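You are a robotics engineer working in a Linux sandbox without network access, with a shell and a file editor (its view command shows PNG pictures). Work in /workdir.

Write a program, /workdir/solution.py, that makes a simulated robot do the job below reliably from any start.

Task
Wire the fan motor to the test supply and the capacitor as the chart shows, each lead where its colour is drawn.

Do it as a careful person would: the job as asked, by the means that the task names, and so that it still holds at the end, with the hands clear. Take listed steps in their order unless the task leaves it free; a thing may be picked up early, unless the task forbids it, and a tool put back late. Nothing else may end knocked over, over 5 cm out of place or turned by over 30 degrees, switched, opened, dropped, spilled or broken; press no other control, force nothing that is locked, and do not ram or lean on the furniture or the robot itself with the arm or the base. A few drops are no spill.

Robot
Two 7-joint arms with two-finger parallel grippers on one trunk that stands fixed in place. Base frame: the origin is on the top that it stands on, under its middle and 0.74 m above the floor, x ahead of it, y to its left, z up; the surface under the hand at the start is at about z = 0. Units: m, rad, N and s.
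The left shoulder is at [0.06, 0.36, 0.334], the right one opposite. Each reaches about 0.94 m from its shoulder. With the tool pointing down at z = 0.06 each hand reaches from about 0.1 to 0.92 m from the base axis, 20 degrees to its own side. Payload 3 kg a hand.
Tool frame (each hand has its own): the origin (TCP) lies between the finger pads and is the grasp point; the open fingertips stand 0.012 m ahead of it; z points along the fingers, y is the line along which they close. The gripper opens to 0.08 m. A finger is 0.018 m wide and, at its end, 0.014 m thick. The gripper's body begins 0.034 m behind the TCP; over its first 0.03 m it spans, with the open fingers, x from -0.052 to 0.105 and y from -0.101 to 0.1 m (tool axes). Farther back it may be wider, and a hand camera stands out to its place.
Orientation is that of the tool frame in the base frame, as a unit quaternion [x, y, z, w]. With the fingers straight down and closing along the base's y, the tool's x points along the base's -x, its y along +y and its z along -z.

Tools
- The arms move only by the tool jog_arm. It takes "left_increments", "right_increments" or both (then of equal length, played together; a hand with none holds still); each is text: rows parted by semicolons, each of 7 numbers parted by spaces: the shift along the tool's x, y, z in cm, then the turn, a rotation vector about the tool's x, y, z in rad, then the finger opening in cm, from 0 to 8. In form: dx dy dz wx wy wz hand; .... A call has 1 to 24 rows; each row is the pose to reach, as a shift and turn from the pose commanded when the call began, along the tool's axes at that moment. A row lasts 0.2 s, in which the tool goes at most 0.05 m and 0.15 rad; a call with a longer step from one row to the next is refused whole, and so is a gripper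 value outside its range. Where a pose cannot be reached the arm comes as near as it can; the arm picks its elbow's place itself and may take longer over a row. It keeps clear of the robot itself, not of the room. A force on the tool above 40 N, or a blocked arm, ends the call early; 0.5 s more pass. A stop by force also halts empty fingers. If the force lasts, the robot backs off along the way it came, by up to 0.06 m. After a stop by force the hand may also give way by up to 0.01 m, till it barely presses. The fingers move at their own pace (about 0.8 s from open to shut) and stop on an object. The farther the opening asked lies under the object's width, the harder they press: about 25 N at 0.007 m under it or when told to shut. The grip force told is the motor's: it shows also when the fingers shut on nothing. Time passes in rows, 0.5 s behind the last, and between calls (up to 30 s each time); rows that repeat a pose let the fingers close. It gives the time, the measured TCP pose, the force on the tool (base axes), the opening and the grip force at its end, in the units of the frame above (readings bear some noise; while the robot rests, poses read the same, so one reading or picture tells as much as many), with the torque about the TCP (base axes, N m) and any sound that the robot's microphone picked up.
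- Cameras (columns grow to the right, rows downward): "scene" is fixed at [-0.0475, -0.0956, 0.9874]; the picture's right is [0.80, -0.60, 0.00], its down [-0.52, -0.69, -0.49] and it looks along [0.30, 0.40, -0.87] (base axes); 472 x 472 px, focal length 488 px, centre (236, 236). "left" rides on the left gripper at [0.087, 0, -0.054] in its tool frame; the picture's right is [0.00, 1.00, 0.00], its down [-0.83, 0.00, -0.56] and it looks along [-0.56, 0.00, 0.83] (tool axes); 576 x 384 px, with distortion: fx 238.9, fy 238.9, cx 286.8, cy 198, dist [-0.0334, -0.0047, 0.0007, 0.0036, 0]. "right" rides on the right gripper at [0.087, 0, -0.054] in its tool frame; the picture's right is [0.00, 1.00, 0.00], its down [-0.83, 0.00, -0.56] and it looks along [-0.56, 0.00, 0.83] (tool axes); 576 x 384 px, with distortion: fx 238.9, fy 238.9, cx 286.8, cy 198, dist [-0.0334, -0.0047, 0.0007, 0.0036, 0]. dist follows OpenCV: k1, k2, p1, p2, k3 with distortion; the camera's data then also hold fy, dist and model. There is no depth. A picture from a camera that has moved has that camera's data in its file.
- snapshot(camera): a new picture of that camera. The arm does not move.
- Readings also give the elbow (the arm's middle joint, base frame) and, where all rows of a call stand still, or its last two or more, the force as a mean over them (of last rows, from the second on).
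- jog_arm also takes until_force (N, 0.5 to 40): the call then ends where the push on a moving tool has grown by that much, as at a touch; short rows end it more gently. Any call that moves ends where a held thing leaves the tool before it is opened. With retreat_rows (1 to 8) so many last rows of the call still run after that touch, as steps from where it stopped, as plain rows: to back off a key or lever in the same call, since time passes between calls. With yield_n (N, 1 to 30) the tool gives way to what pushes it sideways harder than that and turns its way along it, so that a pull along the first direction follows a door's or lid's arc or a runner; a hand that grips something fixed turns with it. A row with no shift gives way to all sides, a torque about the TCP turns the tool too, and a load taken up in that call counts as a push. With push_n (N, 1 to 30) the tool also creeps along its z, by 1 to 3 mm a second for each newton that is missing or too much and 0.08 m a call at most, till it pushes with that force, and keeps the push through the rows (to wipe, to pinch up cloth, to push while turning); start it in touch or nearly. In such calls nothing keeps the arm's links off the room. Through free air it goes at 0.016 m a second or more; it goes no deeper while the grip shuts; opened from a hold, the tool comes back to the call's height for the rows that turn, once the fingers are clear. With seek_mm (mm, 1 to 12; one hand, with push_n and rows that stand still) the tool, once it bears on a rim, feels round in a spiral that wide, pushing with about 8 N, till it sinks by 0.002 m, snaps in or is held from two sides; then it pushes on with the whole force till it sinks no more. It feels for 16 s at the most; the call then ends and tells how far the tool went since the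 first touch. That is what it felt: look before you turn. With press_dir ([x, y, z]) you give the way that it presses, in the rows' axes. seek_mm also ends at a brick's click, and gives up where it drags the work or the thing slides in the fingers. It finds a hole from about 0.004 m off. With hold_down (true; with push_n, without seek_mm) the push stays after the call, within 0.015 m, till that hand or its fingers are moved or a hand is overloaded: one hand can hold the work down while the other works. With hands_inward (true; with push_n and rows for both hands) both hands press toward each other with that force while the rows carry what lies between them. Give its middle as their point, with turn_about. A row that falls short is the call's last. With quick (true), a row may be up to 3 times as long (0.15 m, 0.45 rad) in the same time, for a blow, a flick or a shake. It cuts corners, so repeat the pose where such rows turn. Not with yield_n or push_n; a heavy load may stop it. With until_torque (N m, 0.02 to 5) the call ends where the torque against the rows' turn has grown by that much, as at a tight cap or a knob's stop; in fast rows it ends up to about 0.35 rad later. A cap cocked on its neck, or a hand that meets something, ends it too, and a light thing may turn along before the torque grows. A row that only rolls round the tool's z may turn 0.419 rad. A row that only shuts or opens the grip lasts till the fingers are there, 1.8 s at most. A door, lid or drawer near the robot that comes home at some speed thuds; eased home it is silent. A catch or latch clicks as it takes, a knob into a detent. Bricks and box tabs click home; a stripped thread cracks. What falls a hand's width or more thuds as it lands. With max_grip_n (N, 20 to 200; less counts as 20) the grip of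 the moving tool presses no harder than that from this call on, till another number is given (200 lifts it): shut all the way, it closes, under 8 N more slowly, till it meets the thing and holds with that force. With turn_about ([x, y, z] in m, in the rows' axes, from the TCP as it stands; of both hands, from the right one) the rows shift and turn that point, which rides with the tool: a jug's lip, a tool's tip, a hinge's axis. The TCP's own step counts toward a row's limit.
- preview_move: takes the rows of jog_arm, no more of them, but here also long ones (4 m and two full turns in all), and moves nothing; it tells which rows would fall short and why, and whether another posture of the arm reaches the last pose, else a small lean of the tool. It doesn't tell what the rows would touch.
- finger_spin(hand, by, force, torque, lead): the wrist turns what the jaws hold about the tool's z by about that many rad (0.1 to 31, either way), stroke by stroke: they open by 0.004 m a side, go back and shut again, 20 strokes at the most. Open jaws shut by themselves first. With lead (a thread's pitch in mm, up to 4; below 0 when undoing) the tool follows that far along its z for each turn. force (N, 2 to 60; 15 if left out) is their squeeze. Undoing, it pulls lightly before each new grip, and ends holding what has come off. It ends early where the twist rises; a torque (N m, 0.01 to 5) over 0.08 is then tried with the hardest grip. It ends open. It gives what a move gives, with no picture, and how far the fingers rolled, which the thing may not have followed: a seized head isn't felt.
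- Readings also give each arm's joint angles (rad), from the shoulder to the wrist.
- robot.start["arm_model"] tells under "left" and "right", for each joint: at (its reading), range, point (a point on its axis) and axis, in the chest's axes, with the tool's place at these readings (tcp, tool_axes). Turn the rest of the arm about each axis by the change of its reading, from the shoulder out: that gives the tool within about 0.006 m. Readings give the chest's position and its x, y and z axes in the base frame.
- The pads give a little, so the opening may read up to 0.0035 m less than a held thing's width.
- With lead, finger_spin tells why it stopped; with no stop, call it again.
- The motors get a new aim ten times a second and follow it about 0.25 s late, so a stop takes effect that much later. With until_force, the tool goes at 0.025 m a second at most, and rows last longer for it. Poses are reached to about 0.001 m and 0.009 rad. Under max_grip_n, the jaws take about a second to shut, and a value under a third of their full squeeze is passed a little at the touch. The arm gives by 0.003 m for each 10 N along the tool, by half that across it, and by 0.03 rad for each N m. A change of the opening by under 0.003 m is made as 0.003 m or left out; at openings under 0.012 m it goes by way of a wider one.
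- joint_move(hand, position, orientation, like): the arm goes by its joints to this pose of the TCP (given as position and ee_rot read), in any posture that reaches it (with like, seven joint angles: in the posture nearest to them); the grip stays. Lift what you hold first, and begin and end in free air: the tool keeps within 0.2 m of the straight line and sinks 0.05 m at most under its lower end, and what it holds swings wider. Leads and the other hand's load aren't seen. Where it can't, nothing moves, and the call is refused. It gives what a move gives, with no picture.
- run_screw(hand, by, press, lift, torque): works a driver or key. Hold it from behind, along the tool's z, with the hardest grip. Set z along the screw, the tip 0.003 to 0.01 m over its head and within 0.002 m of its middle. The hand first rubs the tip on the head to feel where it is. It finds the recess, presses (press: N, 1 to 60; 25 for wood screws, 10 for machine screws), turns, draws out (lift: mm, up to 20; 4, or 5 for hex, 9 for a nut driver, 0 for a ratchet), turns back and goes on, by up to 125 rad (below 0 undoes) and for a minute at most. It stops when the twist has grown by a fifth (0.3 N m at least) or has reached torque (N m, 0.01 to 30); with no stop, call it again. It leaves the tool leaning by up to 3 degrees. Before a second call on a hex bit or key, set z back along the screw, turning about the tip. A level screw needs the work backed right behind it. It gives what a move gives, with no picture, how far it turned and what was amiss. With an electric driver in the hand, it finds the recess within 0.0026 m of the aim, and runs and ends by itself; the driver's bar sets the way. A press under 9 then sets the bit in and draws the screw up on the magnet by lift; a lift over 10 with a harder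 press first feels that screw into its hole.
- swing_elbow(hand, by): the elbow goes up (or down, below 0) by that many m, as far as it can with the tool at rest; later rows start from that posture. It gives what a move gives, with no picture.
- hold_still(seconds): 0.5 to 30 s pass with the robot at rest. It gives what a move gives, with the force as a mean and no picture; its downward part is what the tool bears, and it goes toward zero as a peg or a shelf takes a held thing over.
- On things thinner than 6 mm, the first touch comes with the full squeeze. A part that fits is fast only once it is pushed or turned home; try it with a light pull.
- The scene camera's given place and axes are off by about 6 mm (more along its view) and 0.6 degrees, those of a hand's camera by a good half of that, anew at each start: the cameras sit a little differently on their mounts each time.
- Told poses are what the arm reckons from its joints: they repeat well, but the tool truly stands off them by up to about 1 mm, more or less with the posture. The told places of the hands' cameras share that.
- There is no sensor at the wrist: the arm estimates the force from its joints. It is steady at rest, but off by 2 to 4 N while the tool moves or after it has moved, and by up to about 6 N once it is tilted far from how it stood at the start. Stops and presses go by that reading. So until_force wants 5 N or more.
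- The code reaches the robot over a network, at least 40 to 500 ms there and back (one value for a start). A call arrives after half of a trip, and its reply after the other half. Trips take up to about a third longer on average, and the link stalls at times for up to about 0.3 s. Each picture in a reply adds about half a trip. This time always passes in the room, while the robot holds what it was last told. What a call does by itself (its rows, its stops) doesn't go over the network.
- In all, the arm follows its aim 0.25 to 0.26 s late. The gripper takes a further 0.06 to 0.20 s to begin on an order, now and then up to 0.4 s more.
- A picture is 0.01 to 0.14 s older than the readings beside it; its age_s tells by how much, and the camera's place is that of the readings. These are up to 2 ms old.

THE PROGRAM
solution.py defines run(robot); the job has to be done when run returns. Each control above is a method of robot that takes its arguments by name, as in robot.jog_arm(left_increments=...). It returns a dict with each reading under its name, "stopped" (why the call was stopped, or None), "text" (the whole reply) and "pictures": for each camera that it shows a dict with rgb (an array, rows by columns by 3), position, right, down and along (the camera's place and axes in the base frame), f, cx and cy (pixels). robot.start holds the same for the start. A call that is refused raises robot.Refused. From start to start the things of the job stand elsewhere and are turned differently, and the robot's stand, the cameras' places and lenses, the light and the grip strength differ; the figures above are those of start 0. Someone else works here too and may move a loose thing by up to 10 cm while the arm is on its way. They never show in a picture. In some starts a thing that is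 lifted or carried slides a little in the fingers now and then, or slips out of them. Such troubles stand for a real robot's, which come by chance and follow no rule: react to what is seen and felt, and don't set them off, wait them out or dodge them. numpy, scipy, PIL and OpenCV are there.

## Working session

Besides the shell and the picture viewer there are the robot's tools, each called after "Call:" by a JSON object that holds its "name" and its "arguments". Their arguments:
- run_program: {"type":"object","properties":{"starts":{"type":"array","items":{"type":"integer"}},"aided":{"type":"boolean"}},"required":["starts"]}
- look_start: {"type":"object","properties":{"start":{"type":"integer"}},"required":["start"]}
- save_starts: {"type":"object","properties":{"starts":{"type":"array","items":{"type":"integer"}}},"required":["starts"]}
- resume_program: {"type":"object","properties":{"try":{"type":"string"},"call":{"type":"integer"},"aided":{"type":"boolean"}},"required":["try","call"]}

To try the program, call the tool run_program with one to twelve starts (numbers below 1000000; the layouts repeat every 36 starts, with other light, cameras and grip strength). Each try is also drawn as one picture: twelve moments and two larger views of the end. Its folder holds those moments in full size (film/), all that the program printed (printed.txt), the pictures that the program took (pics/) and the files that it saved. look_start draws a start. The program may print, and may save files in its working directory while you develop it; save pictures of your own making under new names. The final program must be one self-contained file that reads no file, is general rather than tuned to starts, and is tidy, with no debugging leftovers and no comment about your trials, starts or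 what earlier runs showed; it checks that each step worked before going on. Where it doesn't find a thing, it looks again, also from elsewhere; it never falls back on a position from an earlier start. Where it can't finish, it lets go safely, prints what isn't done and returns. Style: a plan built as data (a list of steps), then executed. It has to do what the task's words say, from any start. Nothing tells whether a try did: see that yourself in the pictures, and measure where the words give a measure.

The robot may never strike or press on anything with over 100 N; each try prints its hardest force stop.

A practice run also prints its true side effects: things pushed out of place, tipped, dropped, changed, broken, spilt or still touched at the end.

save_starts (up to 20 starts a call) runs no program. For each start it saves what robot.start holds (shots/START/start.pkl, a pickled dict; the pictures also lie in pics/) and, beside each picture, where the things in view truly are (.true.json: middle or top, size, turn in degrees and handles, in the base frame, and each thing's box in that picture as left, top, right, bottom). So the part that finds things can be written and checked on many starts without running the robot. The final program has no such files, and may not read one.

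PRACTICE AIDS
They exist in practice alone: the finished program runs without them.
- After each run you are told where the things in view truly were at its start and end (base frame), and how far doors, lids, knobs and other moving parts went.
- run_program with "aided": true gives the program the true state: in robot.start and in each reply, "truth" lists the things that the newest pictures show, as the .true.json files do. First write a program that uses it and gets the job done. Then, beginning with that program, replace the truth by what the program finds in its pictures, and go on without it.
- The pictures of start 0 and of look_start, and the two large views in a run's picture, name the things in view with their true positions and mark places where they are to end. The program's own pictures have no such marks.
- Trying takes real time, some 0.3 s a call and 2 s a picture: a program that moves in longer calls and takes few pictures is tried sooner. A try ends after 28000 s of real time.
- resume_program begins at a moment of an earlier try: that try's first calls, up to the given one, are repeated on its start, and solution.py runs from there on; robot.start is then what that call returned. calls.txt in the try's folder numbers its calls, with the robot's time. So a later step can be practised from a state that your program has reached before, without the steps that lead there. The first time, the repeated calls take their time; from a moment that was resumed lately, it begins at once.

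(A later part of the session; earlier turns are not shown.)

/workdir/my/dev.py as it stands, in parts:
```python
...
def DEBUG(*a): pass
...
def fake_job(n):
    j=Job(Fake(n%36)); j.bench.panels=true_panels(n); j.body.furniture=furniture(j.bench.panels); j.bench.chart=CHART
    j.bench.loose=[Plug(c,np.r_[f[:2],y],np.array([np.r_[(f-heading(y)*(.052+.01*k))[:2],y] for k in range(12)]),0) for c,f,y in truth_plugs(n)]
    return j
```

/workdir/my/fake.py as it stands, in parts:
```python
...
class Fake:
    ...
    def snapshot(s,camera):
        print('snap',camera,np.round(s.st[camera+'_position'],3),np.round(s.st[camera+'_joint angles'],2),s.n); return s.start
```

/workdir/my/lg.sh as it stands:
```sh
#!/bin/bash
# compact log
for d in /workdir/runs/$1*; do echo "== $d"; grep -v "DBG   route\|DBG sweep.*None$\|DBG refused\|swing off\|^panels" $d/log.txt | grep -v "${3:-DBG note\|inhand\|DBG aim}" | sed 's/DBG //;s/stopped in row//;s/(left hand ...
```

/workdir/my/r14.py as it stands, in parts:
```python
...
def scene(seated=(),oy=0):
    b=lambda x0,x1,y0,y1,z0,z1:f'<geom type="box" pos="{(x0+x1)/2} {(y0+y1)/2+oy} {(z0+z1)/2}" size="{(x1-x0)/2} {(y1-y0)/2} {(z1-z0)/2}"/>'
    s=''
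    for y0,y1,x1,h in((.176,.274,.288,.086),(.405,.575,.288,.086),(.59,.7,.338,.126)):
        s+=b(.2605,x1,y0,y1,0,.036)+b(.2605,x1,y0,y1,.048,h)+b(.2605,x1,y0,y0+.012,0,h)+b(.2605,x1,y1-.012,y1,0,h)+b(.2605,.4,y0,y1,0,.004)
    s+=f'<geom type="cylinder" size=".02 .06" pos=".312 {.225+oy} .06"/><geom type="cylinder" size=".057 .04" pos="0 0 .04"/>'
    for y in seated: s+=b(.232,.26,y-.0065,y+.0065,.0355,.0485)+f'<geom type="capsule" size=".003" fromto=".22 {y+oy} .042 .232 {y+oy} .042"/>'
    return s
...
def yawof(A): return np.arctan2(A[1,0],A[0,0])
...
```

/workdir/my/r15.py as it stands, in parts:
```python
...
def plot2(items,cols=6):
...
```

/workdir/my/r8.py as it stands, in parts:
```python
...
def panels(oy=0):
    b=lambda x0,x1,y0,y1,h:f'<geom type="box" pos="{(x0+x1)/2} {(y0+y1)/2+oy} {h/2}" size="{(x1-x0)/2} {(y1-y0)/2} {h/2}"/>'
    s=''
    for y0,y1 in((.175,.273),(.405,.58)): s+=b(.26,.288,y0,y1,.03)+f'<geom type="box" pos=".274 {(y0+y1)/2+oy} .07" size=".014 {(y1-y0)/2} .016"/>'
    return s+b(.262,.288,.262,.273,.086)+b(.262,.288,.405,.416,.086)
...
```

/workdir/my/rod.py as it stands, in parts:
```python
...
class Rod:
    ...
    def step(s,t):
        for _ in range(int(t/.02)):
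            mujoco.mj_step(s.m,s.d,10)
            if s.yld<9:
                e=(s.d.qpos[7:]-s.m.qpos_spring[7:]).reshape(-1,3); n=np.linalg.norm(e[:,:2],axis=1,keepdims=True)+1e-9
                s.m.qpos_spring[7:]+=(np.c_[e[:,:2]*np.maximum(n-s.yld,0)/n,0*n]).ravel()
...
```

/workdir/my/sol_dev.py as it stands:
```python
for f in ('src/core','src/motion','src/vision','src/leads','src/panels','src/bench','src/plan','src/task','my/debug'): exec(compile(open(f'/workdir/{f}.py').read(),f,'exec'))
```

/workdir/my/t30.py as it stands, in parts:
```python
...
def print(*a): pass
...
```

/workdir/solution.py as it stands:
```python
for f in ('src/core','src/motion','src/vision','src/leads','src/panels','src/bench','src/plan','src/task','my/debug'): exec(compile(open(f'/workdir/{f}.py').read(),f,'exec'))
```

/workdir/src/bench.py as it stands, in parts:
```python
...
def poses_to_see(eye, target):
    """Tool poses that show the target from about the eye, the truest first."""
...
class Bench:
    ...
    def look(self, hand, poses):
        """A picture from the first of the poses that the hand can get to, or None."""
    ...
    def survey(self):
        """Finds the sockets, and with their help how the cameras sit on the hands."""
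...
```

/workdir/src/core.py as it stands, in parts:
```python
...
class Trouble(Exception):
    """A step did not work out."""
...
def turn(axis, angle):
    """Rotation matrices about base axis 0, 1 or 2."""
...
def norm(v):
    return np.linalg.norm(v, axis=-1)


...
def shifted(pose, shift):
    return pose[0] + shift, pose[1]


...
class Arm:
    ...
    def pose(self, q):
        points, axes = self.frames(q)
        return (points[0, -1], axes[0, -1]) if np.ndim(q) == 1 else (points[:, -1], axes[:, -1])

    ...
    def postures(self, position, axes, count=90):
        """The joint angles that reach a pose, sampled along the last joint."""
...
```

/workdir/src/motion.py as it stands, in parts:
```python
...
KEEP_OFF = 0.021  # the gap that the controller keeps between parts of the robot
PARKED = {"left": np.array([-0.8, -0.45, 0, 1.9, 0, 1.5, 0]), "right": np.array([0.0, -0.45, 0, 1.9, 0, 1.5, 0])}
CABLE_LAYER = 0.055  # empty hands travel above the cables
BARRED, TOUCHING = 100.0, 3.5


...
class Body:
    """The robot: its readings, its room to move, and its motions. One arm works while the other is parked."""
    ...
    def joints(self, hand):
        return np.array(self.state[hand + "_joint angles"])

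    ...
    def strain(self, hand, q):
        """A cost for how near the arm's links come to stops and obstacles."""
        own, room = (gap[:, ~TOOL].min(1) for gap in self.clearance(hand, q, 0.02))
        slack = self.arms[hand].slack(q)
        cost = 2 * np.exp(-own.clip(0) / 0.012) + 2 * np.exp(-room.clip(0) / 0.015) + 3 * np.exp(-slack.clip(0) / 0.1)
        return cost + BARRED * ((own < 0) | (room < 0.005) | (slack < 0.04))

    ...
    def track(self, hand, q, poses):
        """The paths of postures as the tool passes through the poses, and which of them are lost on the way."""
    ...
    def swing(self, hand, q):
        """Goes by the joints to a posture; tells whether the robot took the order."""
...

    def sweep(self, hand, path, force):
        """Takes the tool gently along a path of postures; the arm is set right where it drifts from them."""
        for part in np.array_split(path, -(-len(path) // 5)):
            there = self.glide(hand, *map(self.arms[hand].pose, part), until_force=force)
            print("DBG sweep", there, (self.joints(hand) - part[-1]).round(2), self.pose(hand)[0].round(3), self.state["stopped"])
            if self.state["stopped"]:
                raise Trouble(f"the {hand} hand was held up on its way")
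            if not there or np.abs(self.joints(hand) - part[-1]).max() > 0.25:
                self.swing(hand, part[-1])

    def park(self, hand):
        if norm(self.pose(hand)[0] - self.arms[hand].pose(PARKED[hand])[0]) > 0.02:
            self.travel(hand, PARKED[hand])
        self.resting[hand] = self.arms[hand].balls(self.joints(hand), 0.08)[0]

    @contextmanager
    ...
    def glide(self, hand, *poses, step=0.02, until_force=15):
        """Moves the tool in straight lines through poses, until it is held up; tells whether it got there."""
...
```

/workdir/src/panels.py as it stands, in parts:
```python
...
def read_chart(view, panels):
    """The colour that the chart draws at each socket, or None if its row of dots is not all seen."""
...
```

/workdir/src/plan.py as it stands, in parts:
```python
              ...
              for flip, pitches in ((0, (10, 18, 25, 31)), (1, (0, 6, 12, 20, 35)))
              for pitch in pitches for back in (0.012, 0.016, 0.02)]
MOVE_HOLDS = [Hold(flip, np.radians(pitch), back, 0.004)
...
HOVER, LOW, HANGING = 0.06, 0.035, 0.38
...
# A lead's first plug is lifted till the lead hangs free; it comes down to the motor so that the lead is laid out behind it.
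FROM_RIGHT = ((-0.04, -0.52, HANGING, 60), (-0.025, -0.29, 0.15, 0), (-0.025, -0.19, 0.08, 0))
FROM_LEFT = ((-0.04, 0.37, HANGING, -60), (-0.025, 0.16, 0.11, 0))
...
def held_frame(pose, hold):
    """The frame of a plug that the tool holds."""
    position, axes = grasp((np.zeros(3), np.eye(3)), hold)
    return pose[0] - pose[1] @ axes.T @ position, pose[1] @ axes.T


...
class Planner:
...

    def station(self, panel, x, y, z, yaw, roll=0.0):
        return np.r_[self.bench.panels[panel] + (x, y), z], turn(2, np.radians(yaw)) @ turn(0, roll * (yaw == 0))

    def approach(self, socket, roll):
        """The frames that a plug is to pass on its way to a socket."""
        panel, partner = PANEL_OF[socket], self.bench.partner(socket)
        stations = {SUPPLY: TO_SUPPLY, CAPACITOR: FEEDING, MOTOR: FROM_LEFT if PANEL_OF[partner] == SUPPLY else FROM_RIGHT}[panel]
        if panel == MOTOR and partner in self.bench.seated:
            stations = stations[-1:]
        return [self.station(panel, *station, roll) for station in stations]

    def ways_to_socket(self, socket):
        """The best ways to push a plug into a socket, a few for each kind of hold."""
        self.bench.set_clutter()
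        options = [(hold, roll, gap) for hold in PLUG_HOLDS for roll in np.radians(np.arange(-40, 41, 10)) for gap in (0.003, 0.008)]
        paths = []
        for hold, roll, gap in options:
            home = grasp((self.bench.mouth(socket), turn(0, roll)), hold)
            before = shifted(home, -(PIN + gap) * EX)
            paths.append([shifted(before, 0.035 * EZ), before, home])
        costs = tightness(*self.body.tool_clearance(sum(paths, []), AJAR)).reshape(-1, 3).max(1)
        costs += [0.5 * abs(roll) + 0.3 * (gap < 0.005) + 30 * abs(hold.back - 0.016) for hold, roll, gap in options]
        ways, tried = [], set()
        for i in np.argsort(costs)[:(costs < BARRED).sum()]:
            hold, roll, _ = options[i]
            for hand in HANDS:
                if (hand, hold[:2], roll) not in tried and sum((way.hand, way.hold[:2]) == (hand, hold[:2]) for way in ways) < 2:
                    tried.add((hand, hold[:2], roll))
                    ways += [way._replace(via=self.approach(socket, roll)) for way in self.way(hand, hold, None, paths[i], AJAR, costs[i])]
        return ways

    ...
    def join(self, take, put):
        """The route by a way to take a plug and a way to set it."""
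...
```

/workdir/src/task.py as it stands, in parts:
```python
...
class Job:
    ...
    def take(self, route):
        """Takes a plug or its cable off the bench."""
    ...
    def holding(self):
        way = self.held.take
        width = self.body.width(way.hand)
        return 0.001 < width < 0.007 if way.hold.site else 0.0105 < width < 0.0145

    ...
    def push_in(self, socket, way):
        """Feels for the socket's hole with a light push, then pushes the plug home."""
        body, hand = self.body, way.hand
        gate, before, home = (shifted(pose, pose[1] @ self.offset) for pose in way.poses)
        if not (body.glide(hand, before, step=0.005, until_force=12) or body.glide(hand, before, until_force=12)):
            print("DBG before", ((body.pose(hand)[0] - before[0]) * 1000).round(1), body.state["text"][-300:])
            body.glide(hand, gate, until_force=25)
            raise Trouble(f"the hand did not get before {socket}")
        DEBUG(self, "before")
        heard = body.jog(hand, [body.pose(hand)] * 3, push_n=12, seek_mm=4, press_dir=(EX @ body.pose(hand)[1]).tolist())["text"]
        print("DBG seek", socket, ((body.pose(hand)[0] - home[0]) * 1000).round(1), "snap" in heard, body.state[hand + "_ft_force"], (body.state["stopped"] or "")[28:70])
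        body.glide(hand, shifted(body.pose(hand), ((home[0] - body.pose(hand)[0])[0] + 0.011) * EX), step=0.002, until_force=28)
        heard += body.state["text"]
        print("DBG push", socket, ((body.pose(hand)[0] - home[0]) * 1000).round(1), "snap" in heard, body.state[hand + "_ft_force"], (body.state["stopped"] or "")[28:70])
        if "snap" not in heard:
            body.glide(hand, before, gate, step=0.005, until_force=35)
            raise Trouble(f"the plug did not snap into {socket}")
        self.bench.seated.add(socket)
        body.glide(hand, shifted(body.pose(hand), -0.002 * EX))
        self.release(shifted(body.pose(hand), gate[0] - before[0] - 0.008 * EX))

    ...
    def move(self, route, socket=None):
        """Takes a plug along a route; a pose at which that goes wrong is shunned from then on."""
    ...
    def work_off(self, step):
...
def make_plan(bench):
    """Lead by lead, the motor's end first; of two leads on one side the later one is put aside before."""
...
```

```bash
cd /workdir; cat my/r16.py; cat my/r15.py | head -40; cat my/fake.py; bash my/lg.sh 037_start8 150 | head -80
```

```text
exec(open('/workdir/my/r15.py').read().split("if __name__=='__main__':\n    with Pool(2) as p: out")[0])
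def hang(a):
    spot,y1,y0,top,h,kk=a; k=dict(K,**kk); seated=(.245,.47) if y1<.45 else ()
    r=RD.Rod((spot[0],spot[1],np.radians(spot[2])),1,extra=scene(seated),**k); p,A=r.pose(0)
    T=turn(2,np.radians(top[3]))
    r.move(0,(p+[0,0,.03],A),(top[:3],T),v=.05); P0=r.pts()
    r.move(0,((.235,.2,h+.1),np.eye(3)),((.235,.3,h),np.eye(3)),((.235,y1,max(h,.05)),np.eye(3)),((.235,y1,.042),np.eye(3)),((.26,y1,.042),np.eye(3)),v=.05); r.step(1)
    P1=r.pts(); p,A=r.pose(1); yaw=yawof(A)%(2*PI); m=np.r_[p[:2],np.degrees(yaw)]
    # keep the roll that the mate lies with
    R0=turn(2,yaw).T@A; roll=np.round(np.arctan2(R0[2,1],R0[1,1])/(PI/2))*PI/2; X=turn(0,roll)
    spin=2*PI-yaw if yaw>1 else -yaw
    r.move(1,((p[0],p[1],.03),A),*[(q,B@X) for q,B in frames((p,A),y0,.035,spin)],v=.06); r.step(1.5)
    return a,np.r_[m,np.degrees(roll)],int(r.minr()*1000),[P0,P0,P1,r.pts()]
if __name__=='__main__':
    C=cases(); C=[C[i] for i in (0,1,2,3,6,9)]
    jobs=[c+(top,.05 if c[1]>.45 else .085,kk) for top,kk in (((.22,-.05,.38,0),{}),((.22,-.05,.38,60),{}),((.22,-.05,.38,0),dict(yld=.25))) for c in C]
    with Pool(2) as p: out=p.map(hang,jobs)
    for a,m,r,_ in out: print(a[1],a[0],a[3],a[5],'->',*m.round(2),r)
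    plot2([(f'{a[0][0]},{a[0][1]},{a[0][2]} {a[1]} y{m[2]:.0f} r{r}',P) for a,m,r,P in out])
exec(open('/workdir/my/r14.py').read().split("if __name__")[0])
K.update(mp=.004,w=.015)
def both(a):
    spot,y1,y0,h=a; r,m,trail=first(spot,1,y1,h,k=K); P1=r.pts()
    p,A=r.pose(1); r.move(1,((p[0],p[1],.03),A),*frames((p,A),y0,.035,np.radians(360-m[2])),v=.06); r.step(1.5)
    return a,m,int(r.minr()*1000),[trail[0],trail[12],P1,r.pts()]
def plot2(items,cols=6):
    ims=[]; k=480
    for name,Ps in items:
        im=np.full((290,310,3),255,np.uint8); T=lambda P:np.c_[(.52-P[:,1])*k,(.5-P[:,0])*k].astype(np.int32)
        for c,r_ in(((.06,.36),.1),((0,0),.057),((.312,.225),.02)): cv2.circle(im,tuple(T(np.array([c]))[0].tolist()),int(r_*k),(170,170,170),1)
        for y0,y1 in((.176,.274),(.405,.575)): cv2.rectangle(im,*[tuple(p) for p in T(np.array([(.26,y0),(.288,y1)])).tolist()],(170,170,170),-1)
        for j,P in enumerate(Ps):
            col=[(150,150,150),(255,180,0),(0,0,255),(0,0,0)][j]; cv2.polylines(im,[T(P)],False,col,1,cv2.LINE_AA); cv2.circle(im,tuple(T(P[-1:])[0].tolist()),3,col,-1)
        cv2.putText(im,name,(3,12),0,.38,(0,0,0),1); im[:,-1]=im[-1]=0; ims.append(im)
    sheet(ims,cols)
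def cases():
    out=[]
    for n in range(36):
        for c,y1,y0 in(('yellow',.47,.245),('blue',.43,.205)):
            T=[t for t in truth_plugs(n) if t[0]==c]
            if OFFS[n]==(0,0) and len(T)==2:
                _,f,y=max(T,key=lambda t:t[1]@heading(t[2]-PI/2)); out.append(((round(f[0],3),round(f[1],3),round(np.degrees(y))),y1,y0))
    return out
if __name__=='__main__':
    with Pool(2) as p: out=p.map(both,[c+(float(sys.argv[1]),) for c in cases()])
    for a,m,r,_ in sorted(out,key=lambda o:(o[0][1],o[0][0][0])): print(a[1],*a[0],'->',*m.round(2),r)
    plot2([(f'{a[0][0]},{a[0][1]},{a[0][2]} {a[1]} y{m[2]:.0f} r{r}',P) for a,m,r,P in out[::2][:18]])
import pickle,copy
class Fake:
    class Refused(Exception): pass
    def __init__(s,n):
        s.start=pickle.load(open(f'/workdir/shots/{n}/start.pkl','rb')); s.st={k:v for k,v in s.start.items() if k!='pictures'}; s.n=0
    def joint_move(s,hand,position,orientation,like):
        s.st=dict(s.st); s.st[hand+'_position']=position; s.st[hand+'_ee_rot']=orientation; s.st[hand+'_joint angles']=like; s.n+=1
        return s.st
    def snapshot(s,camera):
        print('snap',camera,np.round(s.st[camera+'_position'],3),np.round(s.st[camera+'_joint angles'],2),s.n); return s.start
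== /workdir/runs/037_start8
GO yellow(0.198,0.103,121) l1/20 -> socket cost 7.4 t 71 snap 8
seek LINK [-8. 0.2 0.7] False [-3.7, -3.9, -0.8] : it sank and bears again, or is held from
push LINK [-2.8 0.3 1. ] True [-1.0, -2.4, -0.6] : the force on the tool changed by as much
GO yellow(0.224,0.138,-63) r0/-20 skew -> (0.145,0.135,-130) cost 4.8 t 186 snap 10
GO yellow(0.155,0.127,-90) l0/10 -> socket cost 9.2 t 230 snap 12
seek FEED [-3.9 0.3 0.2] False [-2.2, -0.2, -0.5] : it sank and bears again, or is held from
push FEED [-0.6 0.4 0.4] True [-3.8, 0.7, -2.7] : the force on the tool changed by as much
GO blue(0.379,0.123,95) l1/6 -> socket cost 9.8 t 299 snap 14
sweep False [-0.3 0. 0.52 -0.08 -0.22 -0.1 0.42] [0.24 0.423 0.101] 10 changed by as much as was asked; 
the left hand was held up on its way
GO blue(0.379,0.125,94) l1/6 -> socket cost 13.5 t 450 snap 18
sweep False [-0.29 0.03 0.5 -0.07 -0.15 -0.09 0.33] [0.242 0.422 0.102] 10 changed by as much as was asked; 
the left hand was held up on its way
GO blue(0.380,0.124,86) l1/6 -> socket cost 17.7 t 570 snap 20
sweep False [-0.28 0. 0.43 -0.05 -0.17 -0.08 0.31] [0.232 0.424 0.096] 11 changed by as much as was asked; 
sweep False [ 0.07 -0.29 -0.79 0.02 -0.25 0.1 -0.37] [0.232 0.424 0.096] 1 (left hand): the arm was blocked (arm near the robot's body); 
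the left hand was held up on its way
GO blue(0.204,0.102,-80) l0/-40 -> (0.170,0.110,-60) cost 1.2 t 674 snap 23
GO blue(0.169,0.107,-72) l1/0 -> (0.145,0.135,30) cost 3.3 t 720 snap 27
GO blue(0.160,0.128,-6) l0/0 -> (0.120,0.135,30) cost 6.3 t 774 snap 31
GO blue(0.138,0.131,-4) l0/0 -> (0.195,0.110,60) cost 3.3 t 814 snap 34
GO blue(0.224,0.114,20) l0/0 -> (0.270,0.060,30) cost 3.0 t 860 snap 38
GO blue(0.226,0.345,62) r0/15 cable16 -> (0.445,0.135,60) cost 17.7 t 913 snap 42
the blue lead is not where it was
GO blue(0.273,0.055,3) l1/6 -> socket cost 22.2 t 947 snap 45
sweep False [-0.31 0.02 0.49 -0.06 -0.13 -0.09 0.29] [0.241 0.422 0.101] 10 changed by as much as was asked; 
the left hand was held up on its way
GO blue(0.191,-0.020,-133) r1/20 -> socket cost 5.1 t 1093 snap 48
seek OUT [-14.7 1.2 -4.3] False [-2.0, 0.3, 0.2] ): it sank and bears again, or is held fro
push OUT [-12.9 0.6 -3.5] False [0.5, 0.3, 1.5] d): the force on the tool changed by as mu
the plug did not snap into OUT
GO blue(0.199,-0.025,-98) l0/10 -> socket cost 4.7 t 1214 snap 52
width 0.0168
width 0.0168
the fingers do not hold the blue lead
GO blue(0.202,-0.025,-95) l0/10 skew -> socket cost 6.2 t 1248 snap 54
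the blue lead is not where it was
GO blue(0.202,-0.024,-96) l0/10 skew -> socket cost 6.8 t 1271 snap 57
width 0.0162
width 0.0162
the fingers do not hold the blue lead
GO blue(0.200,-0.026,-100) r0/31 -> socket cost 7.9 t 1308 snap 59
width 0.0162
width 0.0162
the fingers do not hold the blue lead
GO blue(0.201,-0.026,-100) r1/6 -> socket cost 6.4 t 1352 snap 61
width 0.0165
width 0.0165
the fingers do not hold the blue lead
GO blue(0.201,-0.026,-99) r1/35 -> socket cost 8.7 t 1399 snap 63
width 0.0168
width 0.0168
the fingers do not hold the blue lead
GO blue(0.201,-0.026,-97) r1/6 skew -> socket cost 8.2 t 1439 snap 65
width 0.0162
width 0.0162
the fingers do not hold the blue lead
GO blue(0.213,-0.031,-71) r0/18 skew -> socket cost 8.0 t 1481 snap 67
the blue lead is not where it was
GO blue(0.212,-0.031,-70) l0/10 -> socket cost 8.2 t 1532 snap 70
the blue lead is not where it was
GO black(0.122,0.624,-118) l1/20 -> socket cost 3.5 t 1565 snap 72
seek COMMON [-6.9 -0.4 0.1] False [-2.6, -1.0, -0.3] : it sank and bears again, or is held from
push COMMON [-2.3 -0.3 0.1] True [-0.9, -1.9, -0.8] : the force on the tool changed by as much
GO black(0.170,0.822,74) l1/35 -> socket cost 1.5 t 1659 snap 75
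seek NEUTRAL [-6.1 0.5 0.7] False [-2.3, -2.9, -0.9] : it sank and bears again, or is held from
push NEUTRAL [-1. 0.7 0.8] True [-3.6, -1.9, -1.4] : the force on the tool changed by as much
GO red(0.311,0.774,-89) l0/10 -> socket cost 4.5 t 1706 snap 77
seek MAIN [-5.9 0.4 0.9] False [-4.1, -1.7, -1.3] : it sank and bears again, or is held from
push MAIN [-1.2 0.2 1. ] True [-1.8, -1.0, -0.5] : the force on the tool changed by as much
GO red(0.169,0.765,71) l1/35 -> socket cost 2.1 t 1782 snap 79
seek LIVE [-0.8 0.1 0.1] True [-1.2, -2.3, -0.4] : it sank and bears again, or is held from
push LIVE [0.2 0.2 0.5] True [-25.8, -3.9, -1.6] 
end 1836.2 ['COMMON', np.str_('FEED'), 'LINK', np.str_('LIVE'), 'MAIN', np.str_('NEUTRAL')]
```

```bash
cd /workdir; head -30 my/r14.py; cp -r src bak/src_037
```

```text
import sys,itertools; sys.path.insert(0,'/workdir/my'); import rod as RD
exec(open('/workdir/my/dev.py').read())
from multiprocessing import Pool
K=dict(L=.339,EI=1.45e-4,tw=1.5,end=10,yld=.5,N=20)
def scene(seated=(),oy=0):
    b=lambda x0,x1,y0,y1,z0,z1:f'<geom type="box" pos="{(x0+x1)/2} {(y0+y1)/2+oy} {(z0+z1)/2}" size="{(x1-x0)/2} {(y1-y0)/2} {(z1-z0)/2}"/>'
    s=''
    for y0,y1,x1,h in((.176,.274,.288,.086),(.405,.575,.288,.086),(.59,.7,.338,.126)):
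        s+=b(.2605,x1,y0,y1,0,.036)+b(.2605,x1,y0,y1,.048,h)+b(.2605,x1,y0,y0+.012,0,h)+b(.2605,x1,y1-.012,y1,0,h)+b(.2605,.4,y0,y1,0,.004)
    s+=f'<geom type="cylinder" size=".02 .06" pos=".312 {.225+oy} .06"/><geom type="cylinder" size=".057 .04" pos="0 0 .04"/>'
    for y in seated: s+=b(.232,.26,y-.0065,y+.0065,.0355,.0485)+f'<geom type="capsule" size=".003" fromto=".22 {y+oy} .042 .232 {y+oy} .042"/>'
    return s
J=fake_job(0); H=Hold(0,0.,0.,0.)
def frames(fr,y,height,spin=None):
    "plug frames along the lane, yaw turned by spin (default: short way)"
    mid=np.array([-BODY/2,0,0]); y0=np.arctan2(fr[1][1,0],fr[1][0,0]); spin=wrap(-y0) if spin is None else spin
    P=J.planner.lane(np.r_[fr[0][:2],height]+turn(2,y0)@mid,np.array([.235,y,max(height,.049)])+mid,height)
    L=np.r_[0,np.cumsum(norm(np.diff(P,axis=0)))]+1e-6; ps=(P[:,0]<.26)&(P[:,1]>.195)&(P[:,1]<.675); t=min(max(np.r_[L[ps],1][0],.06),L[-1])
    out=[]
    for l in np.linspace(0,L[-1],25):
        A=turn(2,y0+spin*min(l/t,1)); out.append((np.array([np.interp(l,L,c) for c in P.T])-A@mid,A))
    return out+[((.235,y,.042),np.eye(3)),((.26,y,.042),np.eye(3))]
def yawof(A): return np.arctan2(A[1,0],A[0,0])
def first(spot,side,y,height=.035,k=K,seated=()):
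    r=RD.Rod((spot[0],spot[1],np.radians(spot[2])),side,extra=scene(seated),**k); yaws=[yawof(r.pose(1)[1])]; trail=[]
    for p in frames(r.pose(0),y,height): r.move(0,p,v=.06); yaws.append(yawof(r.pose(1)[1])); trail.append(r.pts())
    r.step(1); p,A=r.pose(1); yaws.append(yawof(A)); return r,np.r_[p[:2],np.degrees(np.unwrap(yaws)[-1])],trail
DATA=[((.154,.076,120),-1,.245,(.239,.132,-12)),((.328,.116,95),-1,.205,(.325,.099,0)),((.091,.203,112),-1,.245,(.226,.205,4)),((.306,.109,57),-1,.205,(.322,.074,-8)),((.165,.263,57),-1,.245,(.215,.234,41)),((.368,.112,86),-1,.205,(.337,.089,-2)),((.122,.625,-117),1,.625,(.181,.599,-75))]
def cal(k):
    got=np.array([first(*d[:3],k=dict(K,**k))[1] for d in DATA]); e=got-[d[3] for d in DATA]; return k,(e*[1000,1000,1]).round().astype(int).tolist()
```

```bash
cd /workdir; cat > my/r18.py <<'E'
exec(open('/workdir/my/r17.py').read().split("VIAS=")[0])
def lay(a):
    name,spot,y1,st,kk=a; k=dict(K,**kk); seated=(.245,.47) if y1<.45 else ()
    r=RD.Rod((spot[0],spot[1],np.radians(spot[2])),1,extra=scene(seated),**k); p,A=r.pose(0)
    F=lambda x,y,z,yaw,roll=0,pitch=0:((x,y,z),turn(2,np.radians(yaw))@turn(1,np.radians(pitch))@turn(0,np.radians(roll)))
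    r.move(0,(p+[0,0,.03],A),F(*st[0]),v=.04); P0=r.pts()
    r.move(0,*[F(*s) for s in st[1:]],v=.03); P1=r.pts(); roll=st[-1][4] if len(st[-1])>4 else 0
    r.move(0,F(.235,y1,.075,0,roll),F(.235,y1,.042,0,roll),F(.26,y1,.042,0,roll),v=.03); r.step(1)
    p,A=r.pose(1); yaw=yawof(A)%(2*PI); R0=turn(2,yaw).T@A
    return name,(round(p[0],2),round(p[1],2),int(np.degrees(yaw)),int(np.degrees(np.arctan2(R0[2,1],R0[1,1])))),[P0,P0,P1,r.pts()]
PATHS={'old':[(.22,-.03,.38,60),(.235,.2,.15,0,-20),(.235,.3,.08,0,-20)],
 'old0':[(.22,-.03,.38,60),(.235,.2,.15,0),(.235,.3,.08,0)],
 'new':[(.22,-.02,.38,90),(.21,.13,.14,80),(.235,.22,.09,0),(.235,.33,.08,0,-20)],
 'new2':[(.22,-.05,.38,90),(.22,.08,.16,90),(.235,.2,.09,45),(.235,.3,.08,0,-20)],
 'new3':[(.25,-.05,.38,110),(.23,.1,.12,100),(.235,.2,.09,45),(.235,.3,.08,0,-20)],
 'new4':[(.22,-.05,.38,90),(.22,.12,.1,90),(.235,.22,.09,30),(.235,.3,.08,0,-20)]}
KK=({},dict(yld=.25),dict(yld=9),dict(yld=.35,w=.022,mp=.008),dict(EI=.8e-4),dict(tw=.7))
if __name__=='__main__':
    names=sys.argv[1:] or PATHS
    jobs=[(n,sp,y1,PATHS[n],kk) for n in names for sp,y1 in(((.198,.103,121),.47),((.379,.123,95),.43)) for kk in KK]
    with Pool(2) as p: out=p.map(lay,jobs)
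    for i in range(0,len(out),6): print(out[i][0],jobs[i][2],*[' '.join(map(str,o[1]))+' |' for o in out[i:i+6]])
    plot2([(f'{o[0]} {j[2]} {j[4]}',o[2]) for o,j in zip(out,jobs)][::3][:24])
E
export OMP_NUM_THREADS=1; time python my/r18.py
```

```text
old 0.47 0.09 0.15 253 0 | 0.15 0.13 266 89 | 0.09 0.15 255 0 | 0.13 0.14 270 0 | 0.16 0.13 272 89 | 0.17 0.14 271 179 |
old 0.43 0.11 0.11 259 0 | 0.12 0.1 264 0 | 0.11 0.11 258 0 | 0.13 0.1 270 0 | 0.13 0.1 269 0 | 0.19 0.11 281 -179 |
old0 0.47 0.08 0.15 255 0 | 0.12 0.14 265 0 | 0.08 0.16 257 0 | 0.13 0.14 270 0 | 0.12 0.14 270 0 | 0.18 0.14 284 90 |
old0 0.43 0.1 0.11 256 0 | 0.12 0.1 263 0 | 0.1 0.11 256 0 | 0.13 0.1 270 0 | 0.13 0.1 268 0 | 0.18 0.11 280 -179 |
new 0.47 0.09 0.15 254 0 | 0.15 0.14 259 0 | 0.09 0.15 255 0 | 0.14 0.14 267 0 | 0.12 0.14 270 0 | 0.17 0.14 271 179 |
new 0.43 0.13 0.1 264 0 | 0.15 0.1 259 0 | 0.13 0.1 263 0 | 0.15 0.1 268 0 | 0.13 0.1 269 0 | 0.19 0.11 281 -179 |
new2 0.47 0.09 0.15 253 0 | 0.15 0.14 262 0 | 0.09 0.15 255 0 | 0.14 0.14 268 0 | 0.12 0.14 270 0 | 0.18 0.14 271 179 |
new2 0.43 0.1 0.11 256 0 | 0.14 0.1 260 0 | 0.1 0.11 256 0 | 0.14 0.1 268 0 | 0.13 0.1 269 0 | 0.19 0.11 281 -179 |
new3 0.47 0.09 0.15 253 0 | 0.15 0.14 260 0 | 0.09 0.15 255 0 | 0.14 0.14 267 0 | 0.12 0.14 270 0 | 0.18 0.14 272 179 |
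new3 0.43 0.1 0.11 256 0 | 0.14 0.1 260 0 | 0.1 0.11 256 0 | 0.14 0.1 268 0 | 0.13 0.1 269 0 | 0.19 0.11 281 -179 |
new4 0.47 0.09 0.15 253 0 | 0.14 0.14 259 0 | 0.09 0.15 255 0 | 0.14 0.14 268 0 | 0.12 0.14 270 0 | 0.18 0.14 272 179 |
new4 0.43 0.1 0.11 256 0 | 0.14 0.1 259 0 | 0.1 0.11 256 0 | 0.14 0.1 268 0 | 0.13 0.1 269 0 | 0.19 0.11 281 -179 |
real	2m5.627s
user	4m5.094s
sys	0m0.244s
```

```bash
cd /workdir; python - <<'E'
import re
def sub(f,a,b):
    s=open(f).read(); assert s.count(a)==1,(f,a,s.count(a)); open(f,'w').write(s.replace(a,b))
s=open('src/motion.py').read()
a=s.index('    def sweep('); b=s.index('    def park(')
s=s[:a]+'''    def sweep(self, hand, path, force):
        """Takes the tool gently along a path of postures; the arm is set right before it drifts far from them."""
        while len(path):
            poses = [self.arms[hand].pose(q) for q in path[:PART]]
            drift = np.abs(self.track(hand, self.joints(hand)[None], poses)[0][0] - path[:PART]).max(1)
            count = max(1, np.cumprod(drift < 0.22).sum())
            there = self.glide(hand, *poses[:count], until_force=force)
            reached, path = path[count - 1], path[count:]
            print("DBG sweep", there, count, drift[count - 1].round(2), (self.joints(hand) - reached).round(2), self.pose(hand)[0].round(3), self.state["stopped"])
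            if self.state["stopped"]:
                raise Trouble(f"the {hand} hand was held up on its way")
            if not there or np.abs(self.joints(hand) - reached).max() > 0.13:
                self.swing(hand, reached)

'''+s[b:]
open('src/motion.py','w').write(s)
sub('src/motion.py','BARRED, TOUCHING = 100.0, 3.5','BARRED, TOUCHING = 100.0, 3.5\nPART = 8')
sub('src/motion.py','np.array([-0.8, -0.45, 0, 1.9, 0, 1.5, 0])','np.array([0, -0.3, -1.0, 1.9, 0, 1.5, 0])')
sub('src/motion.py','cost = 2 * np.exp(-own.clip(0) / 0.012)','cost = 4 * np.exp(-own.clip(0) / 0.015)')
sub('src/plan.py','for back in (0.012, 0.016, 0.02)]','for back in (0.012, 0.016, 0.02, 0.024)]')
sub('src/plan.py','FROM_RIGHT = ((-0.04, -0.52, HANGING, 60), (-0.025, -0.29, 0.15, 0), (-0.025, -0.19, 0.08, 0))','FROM_RIGHT = ((-0.04, -0.53, HANGING, 90), (-0.04, -0.39, 0.14, 90), (-0.025, -0.28, 0.09, 20), (-0.025, -0.19, 0.08, 0))')
sub('src/plan.py','''    def station(self, panel, x, y, z, yaw, roll=0.0):
        return np.r_[self.bench.panels[panel] + (x, y), z], turn(2, np.radians(yaw)) @ turn(0, roll * (yaw == 0))

    def approach(self, socket, roll):''','''    def station(self, panel, x, y, z, yaw):
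        return np.r_[self.bench.panels[panel] + (x, y), z], turn(2, np.radians(yaw))

    def approach(self, socket):''')
sub('src/plan.py','self.station(panel, *station, roll)','self.station(panel, *station)')
sub('src/plan.py','self.approach(socket, roll)','self.approach(socket)')
sub('src/task.py','0.0105 < width < 0.0145','0.0105 < width < 0.0185')
sub('src/task.py','''        body.glide(hand, shifted(body.pose(hand), ((home[0] - body.pose(hand)[0])[0] + 0.011) * EX), step=0.002, until_force=28)
        heard += body.state["text"]
        print("DBG push", socket, ((body.pose(hand)[0] - home[0]) * 1000).round(1), "snap" in heard, body.state[hand + "_ft_force"], (body.state["stopped"] or "")[28:70])
''','''        for force in (28, 35, 35):
            body.glide(hand, shifted(body.pose(hand), ((home[0] - body.pose(hand)[0])[0] + 0.014) * EX), step=0.002, until_force=force)
            heard += body.state["text"]
            print("DBG push", socket, ((body.pose(hand)[0] - home[0]) * 1000).round(1), "snap" in heard, body.state[hand + "_ft_force"], (body.state["stopped"] or "")[28:70])
            if "snap" in heard:
                break
''')
E
export OMP_NUM_THREADS=1; time python my/t30.py 8 5 0 2 1 3
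```

```text
8 LIN l1/20/-20:7 | STA r1/0/20:8 | COM l1/20/-10:3 | MAI l0/10/-10:4 12s
5 STA r1/0/20:8 | COM l1/20/-10:3 | MAI l0/10/-10:4 6s
0 aside NONE | LIN l1/20/-20:8 | STA NONE | MAI l0/10/-10:4 6s
2 aside l1/20:1 | STA r1/0/40:7 | COM l0/10/-10:5 6s
1 LIN STAGE r0/20:7 | STA r1/0/20s:10 | aside l0/20:1 | COM l1/20/-10:3 | MAI l0/18/-10:5 15s
3 STA r1/0/20s:10 | COM l1/20/-10:3 | MAI l0/10/-10:5 6s
real	0m28.843s
user	0m49.208s
sys	0m1.005s
```

```bash
cd /workdir; cat > my/e_watch.py <<'E'
exec(open('/workdir/my/sol_dev.py').read())
TRIES=3
_glide=Body.glide; _film=[0]; WATCH=[None]
def _g(self,hand,*poses,**k):
    r=_glide(self,hand,*poses,**k); job=WATCH[0]
    if job and job.held and k.get('until_force')==18 and job.held.put.via and len(job.held.put.via)>3:
        cam='right' if hand=='left' else 'scene'
        s=self.robot.snapshot(camera=cam); _film[0]+=1
        cv2.imwrite(f'w{_film[0]:02d}.png',np.asarray(s['pictures'][cam]['rgb'])[...,::-1])
        o,F=held_frame(self.pose(hand),job.held.take.hold); col=job.held.take.plug.colour
        LOG('  W',_film[0],o.round(3),Rotation.from_matrix(F).as_euler('ZYX',degrees=True).round(),[(t['centre'],t.get('yaw'),t.get('tilt')) for t in s.get('truth',[]) if t['name']==col+' plug' and norm(np.array(t['centre'])-o)>.04])
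    return r
Body.glide=_g
PART=4
def run(robot):
    job=Job(robot); WATCH[0]=job; b=job.body
    q=b.postures('right',poses_to_see((.6,-.02,.3),(.2,.1,.13))[0]); PARKED['right']=q[0]
    job.bench.survey(); job.bench.read_chart(); DEBUG(job,'survey')
    for step in make_plan(job.bench)[:5]: job.work_off(step)
    for h in HANDS: b.park(h)
    job.bench.look('left',poses_to_see((.16,.14,.25),(.2,.34,.03)))
    DEBUG(job,'end')
E
cat > my/t35.py <<'E'
exec(open('/workdir/my/dev.py').read())
j=fake_job(8); b=j.body; print(b.postures('right',poses_to_see((.6,-.02,.3),(.2,.1,.13))[0]))
E
python my/t35.py; echo "exec(open('/workdir/my/e_watch.py').read())" > solution.py
```

```text
[[-0.0101  0.4146  0.6573  1.6868  0.2198  1.4859 -2.2585]
 [ 0.2971  0.3565  0.2915  1.6795  0.345   1.5179 -2.3478]
 [-0.3361  0.6064  1.0956  1.6919 -0.0258  1.4645 -2.08  ]
 [ 0.6907  0.35   -0.1659  1.6689  0.4734  1.5658 -2.4371]
 [-0.4629  0.8413  1.3451  1.6841 -0.2723  1.4976 -1.9014]
 [ 1.0548  0.4081 -0.6029  1.6552  0.6074  1.6321 -2.5264]
 [ 1.3067  0.5237 -0.9418  1.6385  0.7502  1.721  -2.6157]
 [-1.8349 -0.5237  2.1997  1.6385  0.7502  1.721  -2.6157]
 [-0.4996  1.1099  1.5415  1.6635 -0.5291  1.5913 -1.7228]
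 [-1.6125 -0.9081  1.7112  1.596   1.098   2.005  -2.7942]
 [ 1.5291  0.9081 -1.4304  1.596   1.098   2.005  -2.7942]
 [-2.0868 -0.4081  2.5387  1.6552  0.6074  1.6321 -2.5264]
 [ 2.642  -1.1099 -1.6001  1.6635 -0.5291  1.5913 -1.7228]
 [-1.6212 -1.2676  1.4134  1.5704  1.4084  2.298  -2.8835]]
```

Call:
{"name": "run_program", "arguments": {"starts": [8,5], "aided": true}}

```text
start 8: the program ran to its end; ended at 682 s after 316 calls; force stops 0; side effects: rt blue lead is still touched; picture: runs/038_start8/film.png
truly, at the start (base frame, m): black patch lead middle [0.199, 0.724, 0.003]; black plug middle [0.127, 0.636, 0.007], turned 154.0 degrees; black plug middle [0.173, 0.613, 0.007], turned 154.0 degrees; red patch lead middle [0.332, 0.898, 0.003]; red plug middle [0.311, 0.786, 0.007], turned -178.0 degrees; red plug middle [0.363, 0.788, 0.007], turned -178.0 degrees; yellow patch lead middle [0.241, -0.013, 0.003]; yellow plug middle [0.161, 0.067, 0.007], turned 32.0 degrees; yellow plug middle [0.205, 0.095, 0.007], turned 32.0 degrees; blue patch lead middle [0.368, -0.001, 0.003]; blue plug middle [0.329, 0.106, 0.007], turned 7.0 degrees; blue plug middle [0.381, 0.112, 0.007], turned 7.0 degrees
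truly, at the end (base frame, m): black patch lead middle [0.199, 0.724, 0.003]; black plug middle [0.127, 0.636, 0.007], turned 154.0 degrees; black plug middle [0.173, 0.613, 0.007], turned 154.0 degrees; red patch lead middle [0.332, 0.898, 0.003]; red plug middle [0.363, 0.788, 0.007], turned -178.0 degrees; yellow patch lead middle [0.222, 0.355, 0.024]; yellow plug middle [0.248, 0.245, 0.042], turned -90.0 degrees; yellow plug middle [0.248, 0.47, 0.042], turned 91.0 degrees; blue patch lead middle [0.164, 0.312, 0.026]; blue plug middle [0.248, 0.205, 0.042], turned 90.0 degrees; blue plug middle [0.248, 0.43, 0.042], turned -90.0 degrees; slot wedge middle [0.246, -0.185, 0.039], turned -90.0 degrees; slot wedge middle [0.246, -0.221, 0.039], turned -90.0 degrees
the left hand was held up on its way
the left arm found no way

start 5: the program ran to its end; ended at 484 s after 235 calls; force stops 0; side effects: rt blue lead is still touched; picture: runs/038_start5/film.png
truly, at the start (base frame, m): black patch lead middle [0.111, 0.849, 0.003]; black plug middle [0.102, 0.735, 0.007], turned -171.0 degrees; black plug middle [0.154, 0.744, 0.007], turned -171.0 degrees; red patch lead middle [0.399, 0.865, 0.003]; red plug middle [0.39, 0.751, 0.007], turned -171.0 degrees; red plug middle [0.442, 0.759, 0.007], turned -171.0 degrees; blue patch lead middle [0.264, -0.008, 0.003]; blue plug middle [0.3, 0.1, 0.007], turned -32.0 degrees; blue plug middle [0.344, 0.073, 0.007], turned -32.0 degrees
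truly, at the end (base frame, m): black patch lead middle [0.111, 0.849, 0.003]; black plug middle [0.102, 0.735, 0.007], turned -171.0 degrees; black plug middle [0.154, 0.744, 0.007], turned -171.0 degrees; red patch lead middle [0.399, 0.865, 0.003]; red plug middle [0.39, 0.751, 0.007], turned -171.0 degrees; red plug middle [0.442, 0.759, 0.007], turned -171.0 degrees; yellow patch lead middle [0.2, 0.349, 0.022]; yellow plug middle [0.248, 0.245, 0.042], turned -90.0 degrees; yellow plug middle [0.248, 0.47, 0.042], turned -90.0 degrees; blue patch lead middle [0.166, 0.314, 0.026]; blue plug middle [0.248, 0.205, 0.042], turned 90.0 degrees; blue plug middle [0.248, 0.43, 0.042], turned -90.0 degrees; slot wedge middle [0.246, -0.185, 0.039], turned -90.0 degrees; slot wedge middle [0.246, -0.221, 0.039], turned -90.0 degrees
the left arm found no way
the left arm found no way
```

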